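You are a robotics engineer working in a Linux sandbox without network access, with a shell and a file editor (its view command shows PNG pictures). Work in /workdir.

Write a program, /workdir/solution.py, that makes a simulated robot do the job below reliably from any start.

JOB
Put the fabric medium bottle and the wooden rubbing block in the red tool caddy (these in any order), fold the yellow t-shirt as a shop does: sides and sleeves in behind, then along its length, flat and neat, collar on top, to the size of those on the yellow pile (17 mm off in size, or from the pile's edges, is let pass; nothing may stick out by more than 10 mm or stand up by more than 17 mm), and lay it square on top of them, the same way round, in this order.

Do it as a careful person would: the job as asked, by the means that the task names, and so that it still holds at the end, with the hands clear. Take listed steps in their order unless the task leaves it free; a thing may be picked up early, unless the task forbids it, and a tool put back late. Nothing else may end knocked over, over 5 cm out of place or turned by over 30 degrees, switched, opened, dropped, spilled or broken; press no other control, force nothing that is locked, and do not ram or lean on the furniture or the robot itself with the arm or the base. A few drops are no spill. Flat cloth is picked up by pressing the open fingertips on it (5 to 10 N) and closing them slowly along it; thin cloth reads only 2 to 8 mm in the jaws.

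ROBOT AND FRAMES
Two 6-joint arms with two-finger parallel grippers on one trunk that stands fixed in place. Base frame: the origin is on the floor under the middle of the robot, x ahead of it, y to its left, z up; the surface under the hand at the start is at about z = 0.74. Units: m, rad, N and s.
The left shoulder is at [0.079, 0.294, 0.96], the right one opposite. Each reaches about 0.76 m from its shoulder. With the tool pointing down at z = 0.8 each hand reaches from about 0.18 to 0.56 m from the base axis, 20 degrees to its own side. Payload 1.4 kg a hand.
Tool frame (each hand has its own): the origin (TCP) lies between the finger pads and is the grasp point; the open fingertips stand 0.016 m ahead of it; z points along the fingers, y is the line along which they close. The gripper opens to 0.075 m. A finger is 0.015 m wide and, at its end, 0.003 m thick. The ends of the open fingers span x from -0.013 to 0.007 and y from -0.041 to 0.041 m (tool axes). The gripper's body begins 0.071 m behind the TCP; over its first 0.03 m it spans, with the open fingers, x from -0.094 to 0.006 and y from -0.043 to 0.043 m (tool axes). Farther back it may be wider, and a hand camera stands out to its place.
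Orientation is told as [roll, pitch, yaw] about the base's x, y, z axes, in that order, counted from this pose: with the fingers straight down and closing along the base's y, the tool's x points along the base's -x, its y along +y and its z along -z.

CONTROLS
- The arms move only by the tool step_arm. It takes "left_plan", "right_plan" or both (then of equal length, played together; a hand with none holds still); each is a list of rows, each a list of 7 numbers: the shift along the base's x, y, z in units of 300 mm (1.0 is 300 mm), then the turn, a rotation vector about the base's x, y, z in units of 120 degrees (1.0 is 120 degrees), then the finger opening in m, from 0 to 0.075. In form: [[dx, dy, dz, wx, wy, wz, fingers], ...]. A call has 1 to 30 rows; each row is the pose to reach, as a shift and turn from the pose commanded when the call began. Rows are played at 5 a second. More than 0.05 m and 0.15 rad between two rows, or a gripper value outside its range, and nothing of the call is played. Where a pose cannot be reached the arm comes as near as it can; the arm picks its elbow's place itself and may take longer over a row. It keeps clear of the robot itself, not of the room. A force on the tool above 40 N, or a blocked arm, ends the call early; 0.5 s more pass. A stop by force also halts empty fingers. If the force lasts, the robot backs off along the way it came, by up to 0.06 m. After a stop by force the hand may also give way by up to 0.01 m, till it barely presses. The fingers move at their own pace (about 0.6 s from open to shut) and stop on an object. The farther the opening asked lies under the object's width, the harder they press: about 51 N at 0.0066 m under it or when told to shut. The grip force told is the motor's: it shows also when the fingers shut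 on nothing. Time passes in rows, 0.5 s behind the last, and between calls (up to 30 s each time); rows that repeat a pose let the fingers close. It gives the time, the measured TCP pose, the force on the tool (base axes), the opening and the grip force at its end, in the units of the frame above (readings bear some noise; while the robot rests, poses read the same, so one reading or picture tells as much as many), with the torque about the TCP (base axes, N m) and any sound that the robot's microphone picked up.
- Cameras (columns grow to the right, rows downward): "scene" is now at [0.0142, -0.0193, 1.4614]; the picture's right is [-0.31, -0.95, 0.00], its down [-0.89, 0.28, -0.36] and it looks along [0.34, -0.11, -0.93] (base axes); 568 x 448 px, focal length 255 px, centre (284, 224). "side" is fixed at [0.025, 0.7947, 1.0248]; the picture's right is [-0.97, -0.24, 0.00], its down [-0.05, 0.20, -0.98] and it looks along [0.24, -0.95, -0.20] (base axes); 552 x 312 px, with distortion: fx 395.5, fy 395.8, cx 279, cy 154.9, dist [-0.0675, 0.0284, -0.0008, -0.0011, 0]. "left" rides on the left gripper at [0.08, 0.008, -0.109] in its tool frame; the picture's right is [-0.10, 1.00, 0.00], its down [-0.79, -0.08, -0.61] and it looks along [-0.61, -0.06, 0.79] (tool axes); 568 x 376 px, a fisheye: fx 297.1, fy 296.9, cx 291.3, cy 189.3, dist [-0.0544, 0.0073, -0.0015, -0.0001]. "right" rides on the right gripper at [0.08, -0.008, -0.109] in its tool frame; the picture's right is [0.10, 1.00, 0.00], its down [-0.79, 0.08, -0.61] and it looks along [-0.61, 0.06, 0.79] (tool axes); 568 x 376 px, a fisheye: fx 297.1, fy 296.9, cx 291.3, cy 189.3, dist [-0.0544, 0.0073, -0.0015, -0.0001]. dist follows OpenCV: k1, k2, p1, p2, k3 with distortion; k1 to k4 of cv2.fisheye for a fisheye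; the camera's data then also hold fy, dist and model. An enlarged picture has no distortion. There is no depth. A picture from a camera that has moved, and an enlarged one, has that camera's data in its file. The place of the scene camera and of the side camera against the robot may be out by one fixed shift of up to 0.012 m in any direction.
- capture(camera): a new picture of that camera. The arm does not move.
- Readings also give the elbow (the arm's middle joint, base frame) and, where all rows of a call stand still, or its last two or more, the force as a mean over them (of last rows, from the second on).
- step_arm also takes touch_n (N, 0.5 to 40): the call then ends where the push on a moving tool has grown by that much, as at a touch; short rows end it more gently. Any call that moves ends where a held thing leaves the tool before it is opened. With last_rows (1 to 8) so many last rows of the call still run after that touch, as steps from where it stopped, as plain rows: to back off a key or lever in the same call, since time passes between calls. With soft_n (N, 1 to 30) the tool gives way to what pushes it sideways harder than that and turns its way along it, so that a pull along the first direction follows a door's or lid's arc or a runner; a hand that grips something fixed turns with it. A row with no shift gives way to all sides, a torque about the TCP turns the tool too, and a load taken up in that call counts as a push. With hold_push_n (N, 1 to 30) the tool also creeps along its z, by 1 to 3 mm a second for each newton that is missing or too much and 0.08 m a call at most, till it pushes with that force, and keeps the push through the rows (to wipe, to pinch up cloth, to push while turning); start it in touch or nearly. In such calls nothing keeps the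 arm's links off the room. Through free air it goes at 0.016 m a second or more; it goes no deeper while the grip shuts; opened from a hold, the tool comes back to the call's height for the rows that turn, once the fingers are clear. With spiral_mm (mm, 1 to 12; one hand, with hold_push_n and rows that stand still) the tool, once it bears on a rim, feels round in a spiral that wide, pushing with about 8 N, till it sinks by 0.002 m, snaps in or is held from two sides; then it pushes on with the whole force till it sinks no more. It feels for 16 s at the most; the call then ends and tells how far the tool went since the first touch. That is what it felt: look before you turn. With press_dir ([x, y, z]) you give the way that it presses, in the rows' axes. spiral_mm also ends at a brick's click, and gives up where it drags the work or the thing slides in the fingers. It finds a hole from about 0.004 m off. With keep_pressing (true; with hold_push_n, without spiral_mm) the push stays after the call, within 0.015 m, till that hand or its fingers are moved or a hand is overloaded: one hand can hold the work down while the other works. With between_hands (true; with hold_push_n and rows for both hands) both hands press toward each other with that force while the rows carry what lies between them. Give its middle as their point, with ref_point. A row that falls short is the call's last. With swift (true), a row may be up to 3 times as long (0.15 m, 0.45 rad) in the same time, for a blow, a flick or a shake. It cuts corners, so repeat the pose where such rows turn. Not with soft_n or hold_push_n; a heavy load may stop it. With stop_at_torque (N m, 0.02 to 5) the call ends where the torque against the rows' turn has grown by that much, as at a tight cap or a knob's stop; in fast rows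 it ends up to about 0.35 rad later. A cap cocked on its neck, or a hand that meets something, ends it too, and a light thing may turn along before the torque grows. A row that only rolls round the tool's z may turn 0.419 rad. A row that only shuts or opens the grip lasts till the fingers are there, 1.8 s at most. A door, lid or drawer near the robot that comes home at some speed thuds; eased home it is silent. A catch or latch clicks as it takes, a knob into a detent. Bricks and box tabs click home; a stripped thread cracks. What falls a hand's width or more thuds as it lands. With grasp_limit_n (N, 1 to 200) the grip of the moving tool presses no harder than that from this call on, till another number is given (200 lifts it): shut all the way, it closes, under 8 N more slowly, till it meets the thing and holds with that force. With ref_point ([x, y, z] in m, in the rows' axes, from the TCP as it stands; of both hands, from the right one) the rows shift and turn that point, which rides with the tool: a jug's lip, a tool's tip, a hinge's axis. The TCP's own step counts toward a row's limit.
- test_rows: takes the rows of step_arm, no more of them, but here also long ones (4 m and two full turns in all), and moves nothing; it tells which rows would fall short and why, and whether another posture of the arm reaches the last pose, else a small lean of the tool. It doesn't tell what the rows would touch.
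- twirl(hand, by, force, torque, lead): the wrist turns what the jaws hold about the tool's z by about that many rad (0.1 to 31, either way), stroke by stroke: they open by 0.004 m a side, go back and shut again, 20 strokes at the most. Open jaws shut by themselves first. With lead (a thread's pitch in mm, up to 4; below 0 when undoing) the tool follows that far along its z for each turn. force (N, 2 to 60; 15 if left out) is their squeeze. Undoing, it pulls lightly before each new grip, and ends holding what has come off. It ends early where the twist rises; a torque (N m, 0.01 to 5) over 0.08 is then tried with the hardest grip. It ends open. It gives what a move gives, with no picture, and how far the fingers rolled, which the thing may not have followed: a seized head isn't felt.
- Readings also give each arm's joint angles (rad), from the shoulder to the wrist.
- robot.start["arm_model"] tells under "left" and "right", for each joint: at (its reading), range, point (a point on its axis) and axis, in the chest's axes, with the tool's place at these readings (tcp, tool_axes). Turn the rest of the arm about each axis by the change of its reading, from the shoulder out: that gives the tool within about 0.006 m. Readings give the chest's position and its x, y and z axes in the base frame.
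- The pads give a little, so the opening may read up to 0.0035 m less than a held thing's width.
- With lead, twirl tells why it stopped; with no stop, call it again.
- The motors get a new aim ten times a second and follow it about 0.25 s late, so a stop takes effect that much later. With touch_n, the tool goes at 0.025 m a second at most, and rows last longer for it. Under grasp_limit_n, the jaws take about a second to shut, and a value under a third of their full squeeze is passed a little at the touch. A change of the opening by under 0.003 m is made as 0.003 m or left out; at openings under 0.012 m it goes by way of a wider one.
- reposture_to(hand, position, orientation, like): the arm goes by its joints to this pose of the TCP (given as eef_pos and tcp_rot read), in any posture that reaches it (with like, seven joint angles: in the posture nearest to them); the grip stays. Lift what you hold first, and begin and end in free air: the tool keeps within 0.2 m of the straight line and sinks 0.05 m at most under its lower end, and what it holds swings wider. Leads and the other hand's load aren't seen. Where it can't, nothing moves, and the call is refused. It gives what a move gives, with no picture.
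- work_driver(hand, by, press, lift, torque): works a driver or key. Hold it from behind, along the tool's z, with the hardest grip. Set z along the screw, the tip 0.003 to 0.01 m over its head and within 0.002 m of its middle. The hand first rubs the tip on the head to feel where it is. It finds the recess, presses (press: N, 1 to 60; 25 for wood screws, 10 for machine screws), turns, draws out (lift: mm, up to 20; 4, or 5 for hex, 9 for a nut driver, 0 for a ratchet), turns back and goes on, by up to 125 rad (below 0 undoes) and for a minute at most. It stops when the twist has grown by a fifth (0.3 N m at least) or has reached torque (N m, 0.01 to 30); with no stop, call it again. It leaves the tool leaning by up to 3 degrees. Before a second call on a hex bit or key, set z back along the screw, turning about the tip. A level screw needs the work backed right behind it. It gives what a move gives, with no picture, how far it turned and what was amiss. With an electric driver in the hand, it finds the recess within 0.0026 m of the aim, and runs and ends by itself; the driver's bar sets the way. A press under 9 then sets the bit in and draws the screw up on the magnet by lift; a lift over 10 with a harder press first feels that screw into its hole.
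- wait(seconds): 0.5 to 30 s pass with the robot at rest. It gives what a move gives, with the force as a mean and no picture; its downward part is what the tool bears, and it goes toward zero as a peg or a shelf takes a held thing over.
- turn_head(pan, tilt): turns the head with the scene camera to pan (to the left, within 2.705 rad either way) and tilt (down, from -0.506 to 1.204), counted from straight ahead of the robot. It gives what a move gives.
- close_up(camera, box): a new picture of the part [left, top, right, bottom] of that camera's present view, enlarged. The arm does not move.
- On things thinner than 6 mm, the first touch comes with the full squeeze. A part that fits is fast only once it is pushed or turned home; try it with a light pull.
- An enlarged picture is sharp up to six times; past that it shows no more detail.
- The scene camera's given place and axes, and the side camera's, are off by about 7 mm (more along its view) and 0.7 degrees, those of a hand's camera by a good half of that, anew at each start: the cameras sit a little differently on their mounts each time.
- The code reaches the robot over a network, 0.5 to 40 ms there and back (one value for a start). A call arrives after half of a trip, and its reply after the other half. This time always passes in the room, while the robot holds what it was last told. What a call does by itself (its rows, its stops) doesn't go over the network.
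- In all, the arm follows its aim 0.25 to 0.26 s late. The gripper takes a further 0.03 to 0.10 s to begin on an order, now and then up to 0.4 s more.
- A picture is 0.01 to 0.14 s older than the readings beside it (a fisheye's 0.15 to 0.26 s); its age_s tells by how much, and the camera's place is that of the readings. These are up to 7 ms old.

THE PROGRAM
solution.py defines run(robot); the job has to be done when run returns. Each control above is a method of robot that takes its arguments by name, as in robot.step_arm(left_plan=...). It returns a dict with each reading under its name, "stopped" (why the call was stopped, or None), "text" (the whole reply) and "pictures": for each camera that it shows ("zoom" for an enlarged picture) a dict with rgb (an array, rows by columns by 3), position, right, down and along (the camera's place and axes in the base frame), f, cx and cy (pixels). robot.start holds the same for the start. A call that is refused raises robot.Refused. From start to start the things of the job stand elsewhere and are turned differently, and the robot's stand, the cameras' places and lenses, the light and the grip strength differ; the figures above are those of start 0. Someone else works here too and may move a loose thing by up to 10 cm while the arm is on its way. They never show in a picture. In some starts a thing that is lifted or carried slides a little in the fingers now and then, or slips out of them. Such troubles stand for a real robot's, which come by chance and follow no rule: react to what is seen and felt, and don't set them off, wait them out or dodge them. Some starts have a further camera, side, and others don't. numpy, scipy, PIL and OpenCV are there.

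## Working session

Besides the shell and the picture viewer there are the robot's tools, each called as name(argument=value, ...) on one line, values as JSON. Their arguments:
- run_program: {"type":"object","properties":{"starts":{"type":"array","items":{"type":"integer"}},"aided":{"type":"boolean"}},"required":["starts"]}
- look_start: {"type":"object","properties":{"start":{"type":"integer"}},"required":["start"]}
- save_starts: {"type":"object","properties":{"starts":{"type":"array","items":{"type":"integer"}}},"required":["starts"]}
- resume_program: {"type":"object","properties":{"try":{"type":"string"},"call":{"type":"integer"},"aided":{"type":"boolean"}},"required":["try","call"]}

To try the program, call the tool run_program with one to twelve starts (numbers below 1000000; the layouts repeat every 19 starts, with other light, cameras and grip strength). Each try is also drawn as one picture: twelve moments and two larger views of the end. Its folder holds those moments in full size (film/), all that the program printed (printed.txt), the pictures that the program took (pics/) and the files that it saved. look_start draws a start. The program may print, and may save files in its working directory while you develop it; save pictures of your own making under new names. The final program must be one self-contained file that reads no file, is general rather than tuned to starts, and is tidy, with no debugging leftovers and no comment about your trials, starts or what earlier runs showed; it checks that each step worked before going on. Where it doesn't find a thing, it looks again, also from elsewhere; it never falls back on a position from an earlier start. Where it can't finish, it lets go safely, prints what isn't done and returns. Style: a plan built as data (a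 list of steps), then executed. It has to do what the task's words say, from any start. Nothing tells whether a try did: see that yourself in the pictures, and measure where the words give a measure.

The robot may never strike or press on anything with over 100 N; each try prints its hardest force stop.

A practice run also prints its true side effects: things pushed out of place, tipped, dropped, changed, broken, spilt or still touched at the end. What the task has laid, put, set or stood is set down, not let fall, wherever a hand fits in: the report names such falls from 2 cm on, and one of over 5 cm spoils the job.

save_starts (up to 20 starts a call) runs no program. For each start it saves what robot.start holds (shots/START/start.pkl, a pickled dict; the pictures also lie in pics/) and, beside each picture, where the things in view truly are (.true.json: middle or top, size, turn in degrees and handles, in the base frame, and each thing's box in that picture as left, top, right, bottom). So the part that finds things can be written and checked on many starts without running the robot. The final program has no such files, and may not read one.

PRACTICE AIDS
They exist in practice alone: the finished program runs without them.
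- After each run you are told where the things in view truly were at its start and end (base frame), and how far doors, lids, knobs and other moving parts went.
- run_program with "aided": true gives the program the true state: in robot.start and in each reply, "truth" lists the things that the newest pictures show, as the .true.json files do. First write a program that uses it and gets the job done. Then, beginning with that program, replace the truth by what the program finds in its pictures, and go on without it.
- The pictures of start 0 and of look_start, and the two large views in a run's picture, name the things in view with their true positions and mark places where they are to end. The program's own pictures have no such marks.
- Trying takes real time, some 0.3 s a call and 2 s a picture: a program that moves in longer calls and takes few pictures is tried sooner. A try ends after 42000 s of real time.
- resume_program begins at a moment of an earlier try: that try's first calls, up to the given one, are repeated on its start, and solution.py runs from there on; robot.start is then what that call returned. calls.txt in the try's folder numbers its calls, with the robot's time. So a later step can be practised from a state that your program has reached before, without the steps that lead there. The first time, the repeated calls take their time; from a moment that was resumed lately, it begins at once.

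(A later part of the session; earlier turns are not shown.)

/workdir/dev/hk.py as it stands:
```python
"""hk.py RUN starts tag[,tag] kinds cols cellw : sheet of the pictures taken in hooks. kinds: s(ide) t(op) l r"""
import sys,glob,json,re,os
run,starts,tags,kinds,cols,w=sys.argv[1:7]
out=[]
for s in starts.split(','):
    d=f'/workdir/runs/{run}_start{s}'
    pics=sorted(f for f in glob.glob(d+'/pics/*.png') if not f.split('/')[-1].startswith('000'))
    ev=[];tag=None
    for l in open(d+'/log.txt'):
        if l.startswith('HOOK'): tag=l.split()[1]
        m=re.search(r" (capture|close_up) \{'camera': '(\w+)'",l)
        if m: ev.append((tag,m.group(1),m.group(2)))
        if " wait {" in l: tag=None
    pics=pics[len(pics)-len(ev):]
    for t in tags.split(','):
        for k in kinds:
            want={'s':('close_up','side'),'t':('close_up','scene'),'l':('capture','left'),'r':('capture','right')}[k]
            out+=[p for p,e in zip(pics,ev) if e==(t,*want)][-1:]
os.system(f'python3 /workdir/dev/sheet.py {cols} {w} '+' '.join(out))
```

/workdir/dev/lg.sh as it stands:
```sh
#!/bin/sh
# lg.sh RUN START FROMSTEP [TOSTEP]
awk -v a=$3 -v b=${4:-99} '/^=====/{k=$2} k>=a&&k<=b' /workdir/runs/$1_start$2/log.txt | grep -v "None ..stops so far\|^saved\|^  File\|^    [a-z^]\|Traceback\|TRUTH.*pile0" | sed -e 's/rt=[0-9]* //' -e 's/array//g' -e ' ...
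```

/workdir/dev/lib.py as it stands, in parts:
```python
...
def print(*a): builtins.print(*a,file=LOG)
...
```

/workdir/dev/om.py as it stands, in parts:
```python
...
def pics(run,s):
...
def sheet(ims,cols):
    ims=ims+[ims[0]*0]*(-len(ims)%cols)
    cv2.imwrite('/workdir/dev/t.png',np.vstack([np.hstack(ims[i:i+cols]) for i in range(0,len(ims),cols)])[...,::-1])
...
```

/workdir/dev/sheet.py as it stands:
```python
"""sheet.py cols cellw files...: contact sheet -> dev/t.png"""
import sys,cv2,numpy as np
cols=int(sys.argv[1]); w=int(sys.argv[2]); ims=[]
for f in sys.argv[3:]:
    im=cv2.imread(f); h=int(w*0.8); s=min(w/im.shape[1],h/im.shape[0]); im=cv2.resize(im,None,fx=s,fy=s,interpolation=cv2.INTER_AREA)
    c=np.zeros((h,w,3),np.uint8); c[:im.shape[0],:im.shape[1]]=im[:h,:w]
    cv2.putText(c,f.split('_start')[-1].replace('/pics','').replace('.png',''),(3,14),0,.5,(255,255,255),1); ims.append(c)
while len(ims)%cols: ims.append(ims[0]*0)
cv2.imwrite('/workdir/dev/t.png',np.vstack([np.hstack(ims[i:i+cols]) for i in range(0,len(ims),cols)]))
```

View /workdir/dev/t.png

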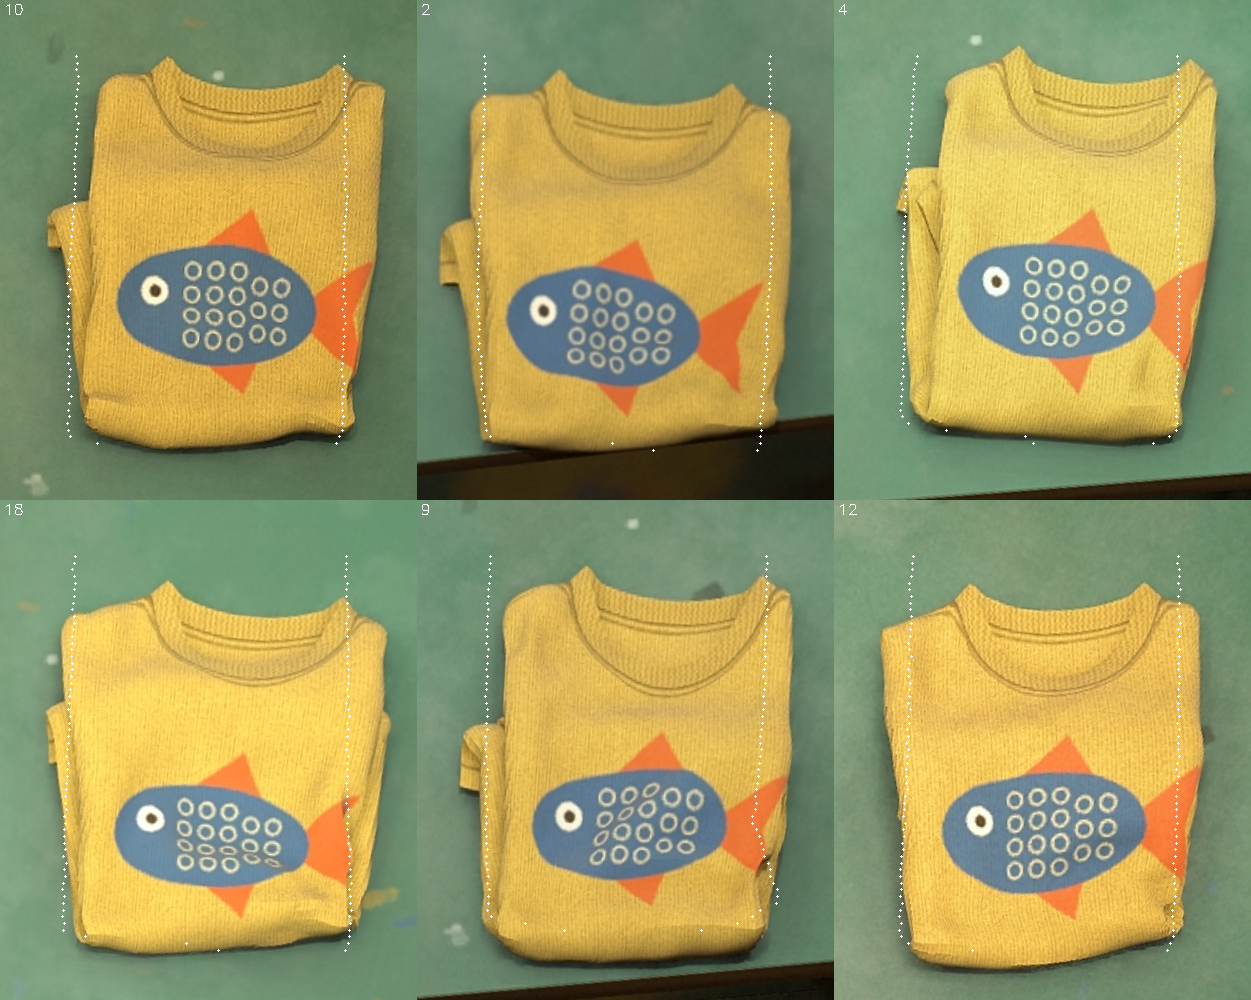

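```bash
cd /workdir; for s in 10; do echo "### $s"; W=170 dev/lg.sh 034 $s 8 9 | grep -v "sight\|approach\|park\|close_up\|HOOK\|wait\|register\|touch_down\|TEST" | tail -32; done; grep "TRUTH.*pile" runs/034_start10/log.txt | tail -5; python3 - <<'EOF'
import sys; sys.path[:0]=['/workdir/dev','/workdir']
from om import *
P=pics('034','10')
f=[p for p,e in P if e[0]=='9' and e[3]=='close_up']
print(f)
import os
os.system('python3 dev/sheet.py 4 390 '+' '.join(f))
EOF
```

```text
### 10
held {'left': ([-0.194 , 0.0526]), 'right': ([-0.1958, -0.0532])}
#220 t=244.2 grip<pinch n=1 L p=[ 0.5341 -0.0353 0.7492] e=[ 8 -6 6] lean=[-92 40 3] F=[-9.7, 4.7, 7.3] w=0.0075 g=44.4
#220 t=244.2 grip<pinch n=1 R p=[ 0.5221 -0.1404 0.7484] e=[7 2 6] lean=[78 37 -4] F=[-6.2, -2.1, 7.8] w=0.0069 g=36.3
#222 t=248.3 move<carry_cloth n=17 L p=[ 0.2997 -0.028 0.7938] e=[ 1 -2 -4] lean=[-99 38 15] F=[3.9, -3.2, -0.6] w=0.0072 g=43.1
#222 t=248.3 move<carry_cloth n=17 R p=[ 0.2905 -0.135 0.796 ] e=[-2 0 -2] lean=[ 79 36 -14] F=[4.0, 1.3, -0.1] w=0.0069 g=35.2
LAY Frame(origin=([ 0.3042, -0.0869]), angle=np.float64(1.2112530608313654)) [ 0.0392 -0.0126] -6.617235458242103 [-0.1636 -0.0007]
TRUTH laid yellow t-shirt {'centre': [0.372, -0.078, 0.789], 'corners': [[0.299, -0.002, 0.797], [0.289, -0.163, 0.788], [0.484, -0.162, 0.76], [0.473, 0.002, 0.762]], 't
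TRUTH laid pile {'centre': [0.306, -0.083, 0.771], 'yaw': -89.0, 'tilt': 0}
#227 t=251.1 move<carry_cloth n=4 L p=[ 0.2582 -0.0366 0.794 ] e=[ 6 -4 -2] lean=[-98 39 16] F=[3.6, -3.6, -2.6] w=0.0072 g=43.7
#227 t=251.1 move<carry_cloth n=4 R p=[ 0.2597 -0.1404 0.7953] e=[ 1 2 -1] lean=[ 79 37 -15] F=[3.9, 1.1, -0.7] w=0.0069 g=35.5
LAY Frame(origin=([ 0.3042, -0.0869]), angle=np.float64(1.2112530608313654)) [ 0.0085 -0.0032] -1.0834747783461722 [-0.1682 -0.0006]
TRUTH laid yellow t-shirt {'centre': [0.336, -0.078, 0.789], 'corners': [[0.258, -0.009, 0.806], [0.259, -0.169, 0.787], [0.455, -0.152, 0.762], [0.429, 0.01, 0.763]], 't
TRUTH laid pile {'centre': [0.272, -0.089, 0.771], 'yaw': -84.0, 'tilt': 0}
#232 t=252.9 move<carry_cloth n=1 L p=[ 0.2489 -0.037 0.7938] e=[ 6 -4 -2] lean=[-98 39 16] F=[4.3, -5.1, -2.2] w=0.0072 g=43.5
#232 t=252.9 move<carry_cloth n=1 R p=[ 0.2527 -0.1398 0.7967] e=[2 3 1] lean=[ 79 37 -15] F=[3.2, 2.0, -1.0] w=0.0069 g=35.1
LAY Frame(origin=([ 0.3042, -0.0869]), angle=np.float64(1.2112530608313654)) [-0.0005 0.0015] 0.4234049621070013 [-0.1672 -0.0006]
TRUTH laid yellow t-shirt {'centre': [0.327, -0.077, 0.79], 'corners': [[0.248, -0.009, 0.806], [0.252, -0.169, 0.788], [0.448, -0.149, 0.762], [0.418, 0.013, 0.763]], 't
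TRUTH laid pile {'centre': [0.264, -0.09, 0.771], 'yaw': -83.0, 'tilt': 0}
right hand would fall short: row 4, 5 (row 4: the arm would meet the robot's body; short by 0.012 m and 0.07 rad; another posture of the 
right hand would fall short: row 4, 5 (row 4: the arm would meet the robot's body; short by 0.012 m and 0.07 rad; another posture of the
right hand would fall short: row 4, 5 (row 4: the arm would meet the robot's body; short by 0.012 m and 0.07 rad; another posture of 
 ~~~~~~^^^^^^^^^^^
 ~~~~~~^^^^^^^^^^^^^^^^^^^^^^^^^^^^^^^^^^^^^^^^^^
 ~~~~~~~~~^^^^^^^^^^^^^^^^^^^^^^^^^^^^^^^^^^^^^^^^^^^^^^^^^^^^^^^^^^^^^^^^^^^^^^^^^^^^^^^^^^^^^^^^^^^^^^^^^^^^^
 for hand in hands}, pace=0.016)
 ^^^^^^^^^^^^^^^^^^^^^^^^^^^^^^^
main.Trouble: an arm finds no clear way

#239 t=260.5 grip n=1 L p=[ 0.2487 -0.0374 0.7943] e=[ 6 -4 -2] lean=[-98 39 16] F=[0.9, -0.9, -0.4] w=0.0303 g=0.0
#239 t=260.5 grip n=1 R p=[ 0.2535 -0.1423 0.7957] e=[2 0 0] lean=[ 78 37 -15] F=[1.8, 0.6, 0.8] w=0.03 g=0.0
TRUTH yellow t-shirt {'centre': [0.329, -0.077, 0.789], 'corners': [[0.223, -0.012, 0.798], [0.239, -0.166, 0.802], [0.448, -0.151, 0.757], [0.421, 0.012, 0.759]], 'top_z
TRUTH pile {'centre': [0.264, -0.09, 0.771], 'yaw': -83.0, 'tilt': 0}
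TRUTH laid pile0 {'centre': [0.31, -0.08, 0.75], 'yaw': -89.0, 'tilt': 0}
TRUTH laid pile {'centre': [0.264, -0.09, 0.771], 'yaw': -83.0, 'tilt': 0}
TRUTH laid pile0 {'centre': [0.303, -0.078, 0.75], 'yaw': -88.0, 'tilt': 0}
TRUTH  pile {'centre': [0.264, -0.09, 0.771], 'yaw': -83.0, 'tilt': 0}
TRUTH  pile0 {'centre': [0.303, -0.078, 0.75], 'yaw': -88.0, 'tilt': 0}
['/workdir/runs/034_start10/pics/210_zoom.png', '/workdir/runs/034_start10/pics/255_zoom.png', '/workdir/runs/034_start10/pics/256_zoom.png', '/workdir/runs/034_start10/pics/260_zoom.png', '/workdir/runs/034_start10/pics/261_zoom.png', '/workdir/runs/034_start10/pics/265_zoom.png', '/workdir/runs/034_start10/pics/266_zoom.png', '/workdir/runs/034_start10/pics/277_zoom.png']
```

View /workdir/dev/t.png

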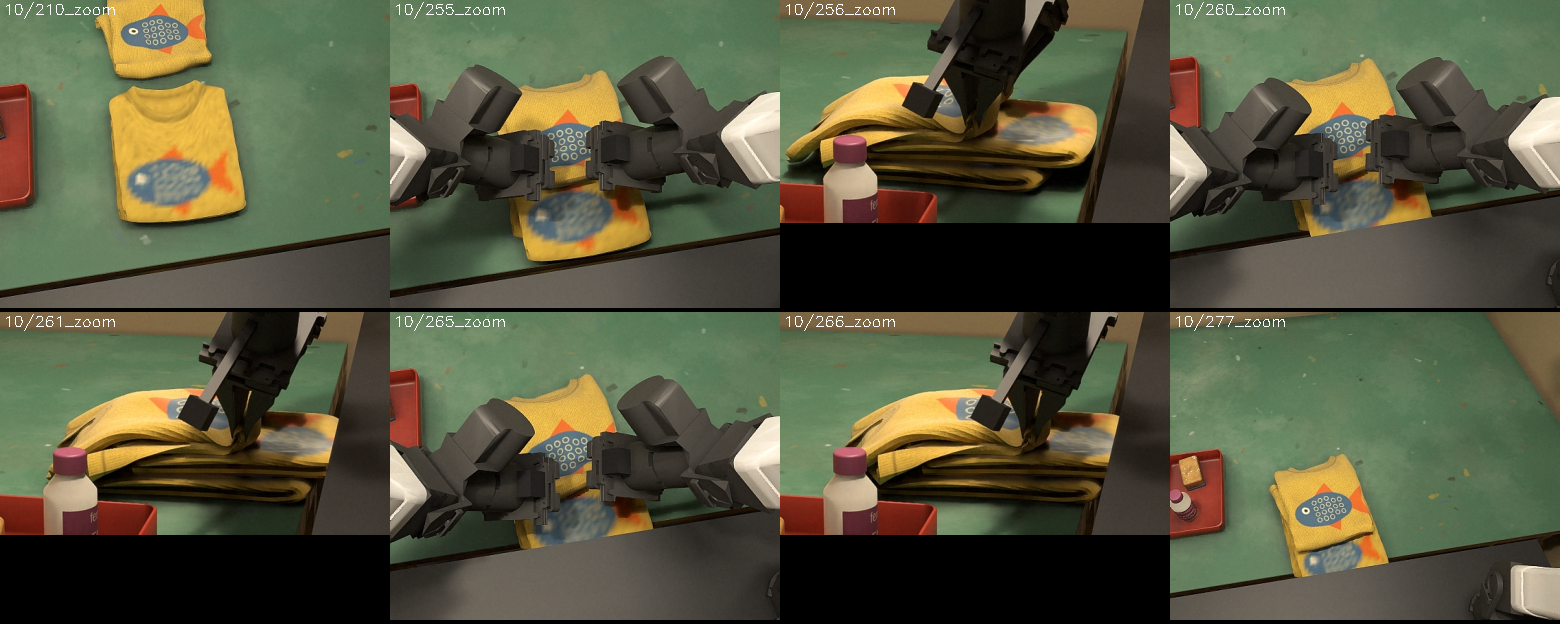

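```bash
cd /workdir; grep "TRUTH \(pushed\|pinched\|over\|laid\) yellow" runs/033_start10/log.txt | sed -e "s/'corners.*'top_z/top_z/" ; for s in 10 2 4 18 9 12; do echo; grep "TRUTH \(strip\|folded\|pushed\|laid\|done\) yellow" runs/034_start$s/log.txt | sed -e "s/'corners.*'top_z/top_z/" -e "s/yellow t-shirt//" | awk '!(/laid/ && n++)' ; grep "TRUTH.*pile" runs/034_start$s/log.txt | grep -A1 -B2 -m1 "laid pile " ; done; python3 dev/hk.py 033 10 pinched,over,laid s 3 520
```

```text
TRUTH pushed yellow t-shirt {'centre': [0.601, -0.062, 0.753], top_z': 0.78, 'own_corners': [[0.623, -0.027, 0.741], [0.618, -0.101, 0.741], [0.651, -0.053, 0.744], [0.658, -0.094, 0.752]], 'lies_open': 0.31, 'neck': [0.722, -0.071, 0.742]}
TRUTH pinched yellow t-shirt {'centre': [0.601, -0.063, 0.752], top_z': 0.777, 'own_corners': [[0.623, -0.029, 0.741], [0.617, -0.101, 0.741], [0.652, -0.054, 0.743], [0.658, -0.095, 0.752]], 'lies_open': 0.28, 'neck': [0.72, -0.073, 0.742]}
TRUTH over yellow t-shirt {'centre': [0.486, -0.055, 0.775], top_z': 0.837, 'own_corners': [[0.504, -0.021, 0.742], [0.498, -0.095, 0.741], [0.531, -0.046, 0.743], [0.538, -0.086, 0.752]], 'lies_open': 0.27, 'neck': [0.602, -0.063, 0.742]}
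TRUTH laid yellow t-shirt {'centre': [0.365, -0.056, 0.792], top_z': 0.819, 'own_corners': [[0.455, -0.019, 0.791], [0.457, -0.102, 0.79], [0.419, -0.049, 0.787], [0.417, -0.086, 0.796]], 'lies_open': 0.28, 'neck': [0.475, -0.066, 0.78]}

TRUTH strip  {'centre': [0.477, -0.136, 0.748], top_z': 0.767, 'own_corners': [[0.251, -0.076, 0.742], [0.252, -0.123, 0.741], [0.6, -0.065, 0.741], [0.582, -0.182, 0.751]], 'lies_open': 0.48, 'neck': [0.673, -0.157, 0.742]}
TRUTH folded  {'centre': [0.348, -0.137, 0.755], top_z': 0.781, 'own_corners': [[0.374, -0.087, 0.741], [0.375, -0.139, 0.741], [0.409, -0.075, 0.748], [0.385, -0.183, 0.768]], 'lies_open': 0.27, 'neck': [0.463, -0.165, 0.742]}
TRUTH pushed  {'centre': [0.596, -0.086, 0.754], top_z': 0.78, 'own_corners': [[0.616, -0.035, 0.741], [0.624, -0.086, 0.741], [0.649, -0.019, 0.749], [0.638, -0.129, 0.768]], 'lies_open': 0.27, 'neck': [0.712, -0.103, 0.742]}
TRUTH laid  {'centre': [0.372, -0.078, 0.789], top_z': 0.82, 'own_corners': [[0.442, -0.019, 0.773], [0.456, -0.074, 0.767], [0.42, -0.008, 0.785], [0.412, -0.118, 0.798]], 'lies_open': 0.23, 'neck': [0.469, -0.086, 0.747]}
TRUTH (last seen) pile {'centre': [0.355, -0.079, 0.771], 'yaw': -92.0, 'tilt': 0}
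TRUTH (last seen) pile0 {'centre': [0.366, -0.08, 0.75], 'yaw': -95.0, 'tilt': 0}
TRUTH laid pile {'centre': [0.306, -0.083, 0.771], 'yaw': -89.0, 'tilt': 0}
TRUTH laid pile0 {'centre': [0.343, -0.081, 0.75], 'yaw': -94.0, 'tilt': 0}

TRUTH strip  {'centre': [0.47, -0.146, 0.747], top_z': 0.765, 'own_corners': [[0.252, -0.111, 0.742], [0.237, -0.153, 0.735], [0.576, -0.096, 0.741], [0.589, -0.219, 0.746]], 'lies_open': 0.51, 'neck': [0.666, -0.169, 0.742]}
TRUTH folded  {'centre': [0.334, -0.13, 0.754], top_z': 0.778, 'own_corners': [[0.354, -0.103, 0.741], [0.337, -0.156, 0.741], [0.37, -0.088, 0.765], [0.397, -0.185, 0.748]], 'lies_open': 0.28, 'neck': [0.448, -0.157, 0.742]}
TRUTH pushed  {'centre': [0.578, -0.141, 0.754], top_z': 0.778, 'own_corners': [[0.594, -0.113, 0.741], [0.584, -0.167, 0.741], [0.609, -0.097, 0.764], [0.647, -0.19, 0.748]], 'lies_open': 0.29, 'neck': [0.693, -0.156, 0.742]}
TRUTH laid  {'centre': [0.359, -0.136, 0.793], top_z': 0.82, 'own_corners': [[0.463, -0.129, 0.78], [0.459, -0.185, 0.781], [0.401, -0.102, 0.795], [0.41, -0.182, 0.796]], 'lies_open': 0.25, 'neck': [0.455, -0.147, 0.79]}
TRUTH (last seen) pile {'centre': [0.338, -0.133, 0.771], 'yaw': -93.0, 'tilt': 0}
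TRUTH (last seen) pile0 {'centre': [0.347, -0.133, 0.75], 'yaw': -95.0, 'tilt': 0}
TRUTH laid pile {'centre': [0.334, -0.133, 0.771], 'yaw': -93.0, 'tilt': 0}
TRUTH laid pile0 {'centre': [0.347, -0.133, 0.75], 'yaw': -95.0, 'tilt': 0}

TRUTH strip  {'centre': [0.55, -0.134, 0.747], top_z': 0.764, 'own_corners': [[0.334, -0.076, 0.742], [0.323, -0.119, 0.741], [0.662, -0.05, 0.742], [0.654, -0.191, 0.744]], 'lies_open': 0.47, 'neck': [0.744, -0.161, 0.742]}
TRUTH folded  {'centre': [0.425, -0.135, 0.755], top_z': 0.78, 'own_corners': [[0.466, -0.096, 0.741], [0.456, -0.144, 0.741], [0.473, -0.06, 0.767], [0.454, -0.201, 0.766]], 'lies_open': 0.26, 'neck': [0.541, -0.17, 0.742]}
TRUTH pushed  {'centre': [0.61, -0.093, 0.754], top_z': 0.779, 'own_corners': [[0.646, -0.049, 0.741], [0.642, -0.098, 0.741], [0.649, -0.012, 0.767], [0.646, -0.155, 0.766]], 'lies_open': 0.26, 'neck': [0.727, -0.116, 0.742]}
TRUTH laid  {'centre': [0.384, -0.074, 0.793], top_z': 0.821, 'own_corners': [[0.474, -0.039, 0.788], [0.477, -0.094, 0.785], [0.427, 0.006, 0.795], [0.41, -0.138, 0.796]], 'lies_open': 0.24, 'neck': [0.491, -0.101, 0.777]}
TRUTH (last seen) pile {'centre': [0.359, -0.071, 0.771], 'yaw': -94.0, 'tilt': 0}
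TRUTH (last seen) pile0 {'centre': [0.369, -0.072, 0.75], 'yaw': -96.0, 'tilt': 0}
TRUTH laid pile {'centre': [0.355, -0.07, 0.771], 'yaw': -94.0, 'tilt': 0}
TRUTH laid pile0 {'centre': [0.368, -0.072, 0.75], 'yaw': -96.0, 'tilt': 0}

TRUTH strip  {'centre': [0.469, -0.141, 0.747], top_z': 0.764, 'own_corners': [[0.25, -0.099, 0.742], [0.234, -0.148, 0.742], [0.573, -0.061, 0.741], [0.575, -0.186, 0.745]], 'lies_open': 0.49, 'neck': [0.665, -0.17, 0.742]}
TRUTH folded  {'centre': [0.336, -0.14, 0.753], top_z': 0.777, 'own_corners': [[0.368, -0.099, 0.741], [0.352, -0.182, 0.741], [0.384, -0.077, 0.762], [0.391, -0.18, 0.757]], 'lies_open': 0.27, 'neck': [0.441, -0.17, 0.742]}
TRUTH pushed  {'centre': [0.593, -0.091, 0.753], top_z': 0.777, 'own_corners': [[0.621, -0.047, 0.741], [0.614, -0.131, 0.741], [0.636, -0.024, 0.762], [0.651, -0.126, 0.757]], 'lies_open': 0.27, 'neck': [0.7, -0.112, 0.742]}
TRUTH laid  {'centre': [0.377, -0.072, 0.791], top_z': 0.816, 'own_corners': [[0.472, -0.024, 0.789], [0.484, -0.126, 0.768], [0.415, -0.003, 0.792], [0.432, -0.103, 0.791]], 'lies_open': 0.26, 'neck': [0.48, -0.084, 0.782]}
TRUTH done  {'centre': [0.339, -0.073, 0.792], top_z': 0.813, 'own_corners': [[0.435, -0.026, 0.791], [0.453, -0.135, 0.788], [0.378, -0.005, 0.791], [0.394, -0.105, 0.791]], 'lies_open': 0.28, 'neck': [0.443, -0.086, 0.79]}
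TRUTH (last seen) pile {'centre': [0.354, -0.071, 0.771], 'yaw': -93.0, 'tilt': 0}
TRUTH (last seen) pile0 {'centre': [0.364, -0.072, 0.75], 'yaw': -96.0, 'tilt': 0}
TRUTH laid pile {'centre': [0.354, -0.071, 0.771], 'yaw': -93.0, 'tilt': 0}
TRUTH laid pile0 {'centre': [0.364, -0.072, 0.75], 'yaw': -96.0, 'tilt': 0}

TRUTH strip  {'centre': [0.547, -0.136, 0.748], top_z': 0.768, 'own_corners': [[0.328, -0.089, 0.742], [0.325, -0.147, 0.742], [0.656, -0.06, 0.742], [0.659, -0.202, 0.749]], 'lies_open': 0.48, 'neck': [0.741, -0.162, 0.742]}
TRUTH folded  {'centre': [0.402, -0.13, 0.754], top_z': 0.779, 'own_corners': [[0.42, -0.079, 0.741], [0.401, -0.155, 0.741], [0.457, -0.061, 0.75], [0.444, -0.198, 0.752]], 'lies_open': 0.28, 'neck': [0.524, -0.166, 0.742]}
TRUTH pushed  {'centre': [0.605, -0.092, 0.754], top_z': 0.779, 'own_corners': [[0.615, -0.039, 0.741], [0.607, -0.115, 0.741], [0.649, -0.015, 0.75], [0.659, -0.151, 0.752]], 'lies_open': 0.28, 'neck': [0.733, -0.11, 0.742]}
TRUTH laid  {'centre': [0.372, -0.076, 0.793], top_z': 0.822, 'own_corners': [[0.455, -0.021, 0.787], [0.455, -0.113, 0.791], [0.419, -0.001, 0.793], [0.418, -0.134, 0.796]], 'lies_open': 0.26, 'neck': [0.486, -0.093, 0.775]}
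TRUTH done  {'centre': [0.352, -0.073, 0.793], top_z': 0.813, 'own_corners': [[0.435, -0.016, 0.787], [0.437, -0.108, 0.791], [0.399, 0.003, 0.792], [0.401, -0.13, 0.796]], 'lies_open': 0.29, 'neck': [0.472, -0.087, 0.783]}
TRUTH (last seen) pile {'centre': [0.365, -0.077, 0.771], 'yaw': -93.0, 'tilt': 0}
TRUTH (last seen) pile0 {'centre': [0.375, -0.078, 0.75], 'yaw': -95.0, 'tilt': 0}
TRUTH laid pile {'centre': [0.365, -0.077, 0.771], 'yaw': -93.0, 'tilt': 0}
TRUTH laid pile0 {'centre': [0.375, -0.078, 0.75], 'yaw': -95.0, 'tilt': 0}

TRUTH strip  {'centre': [0.48, -0.142, 0.747], top_z': 0.764, 'own_corners': [[0.25, -0.105, 0.742], [0.251, -0.126, 0.741], [0.599, -0.062, 0.741], [0.592, -0.192, 0.745]], 'lies_open': 0.49, 'neck': [0.677, -0.164, 0.742]}
TRUTH folded  {'centre': [0.338, -0.14, 0.757], top_z': 0.787, 'own_corners': [[0.333, -0.104, 0.741], [0.371, -0.144, 0.741], [0.392, -0.075, 0.741], [0.39, -0.179, 0.76]], 'lies_open': 0.27, 'neck': [0.457, -0.155, 0.742]}
TRUTH pushed  {'centre': [0.599, -0.1, 0.756], top_z': 0.786, 'own_corners': [[0.594, -0.065, 0.741], [0.631, -0.106, 0.741], [0.657, -0.037, 0.741], [0.651, -0.141, 0.758]], 'lies_open': 0.27, 'neck': [0.719, -0.12, 0.742]}
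TRUTH laid  {'centre': [0.383, -0.087, 0.793], top_z': 0.819, 'own_corners': [[0.472, -0.045, 0.788], [0.479, -0.132, 0.783], [0.448, -0.026, 0.795], [0.426, -0.126, 0.801]], 'lies_open': 0.26, 'neck': [0.489, -0.107, 0.782]}
TRUTH done  {'centre': [0.35, -0.081, 0.793], top_z': 0.816, 'own_corners': [[0.439, -0.038, 0.788], [0.447, -0.126, 0.783], [0.415, -0.019, 0.795], [0.394, -0.12, 0.8]], 'lies_open': 0.28, 'neck': [0.458, -0.1, 0.784]}
TRUTH (last seen) pile {'centre': [0.365, -0.083, 0.771], 'yaw': -92.0, 'tilt': 0}
TRUTH (last seen) pile0 {'centre': [0.375, -0.099, 0.75], 'yaw': -95.0, 'tilt': 0}
TRUTH laid pile {'centre': [0.361, -0.083, 0.771], 'yaw': -92.0, 'tilt': 0}
TRUTH laid pile0 {'centre': [0.374, -0.099, 0.75], 'yaw': -95.0, 'tilt': 0}
```

View /workdir/dev/t.png

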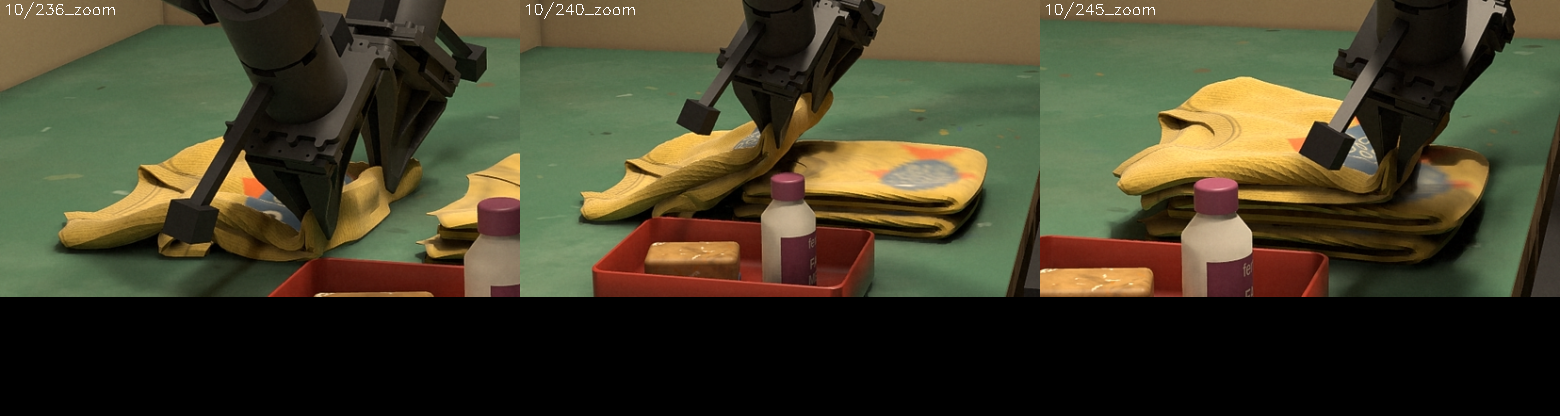

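```bash
cd /workdir; ls runs/034_start10/film | head -30; python3 - <<'EOF'
import cv2,numpy as np
d='/workdir/runs/034_start10/pics/'
a=cv2.imread(d+'256_zoom.png'); b=cv2.imread(d+'266_zoom.png'); c=cv2.imread(d+'277_zoom.png'); print(a.shape,c.shape)
def cr(i,x0,x1,y0,y1,w=780):
    h_,w_=i.shape[:2]; j=i[int(y0*h_):int(y1*h_),int(x0*w_):int(x1*w_)]
    return cv2.resize(j,(w,520),interpolation=cv2.INTER_CUBIC)
g=lambda i:(255*(i/255.)**.7).astype(np.uint8)
cv2.imwrite('/workdir/dev/t.png',np.vstack([np.hstack([g(cr(a,0,.6,.25,.95)),g(cr(b,0,.6,.25,.95))]),np.hstack([cr(c,.15,.65,.45,.9),cr(cv2.imread(d+'255_zoom.png'),.2,.8,.15,.9)])]))
EOF
```

```text
00_0s.png
01_11s.png
02_29s.png
03_49s.png
04_68s.png
05_87s.png
06_111s.png
07_132s.png
08_155s.png
09_185s.png
10_230s.png
11_267s.png
(315, 552, 3) (448, 568, 3)
```

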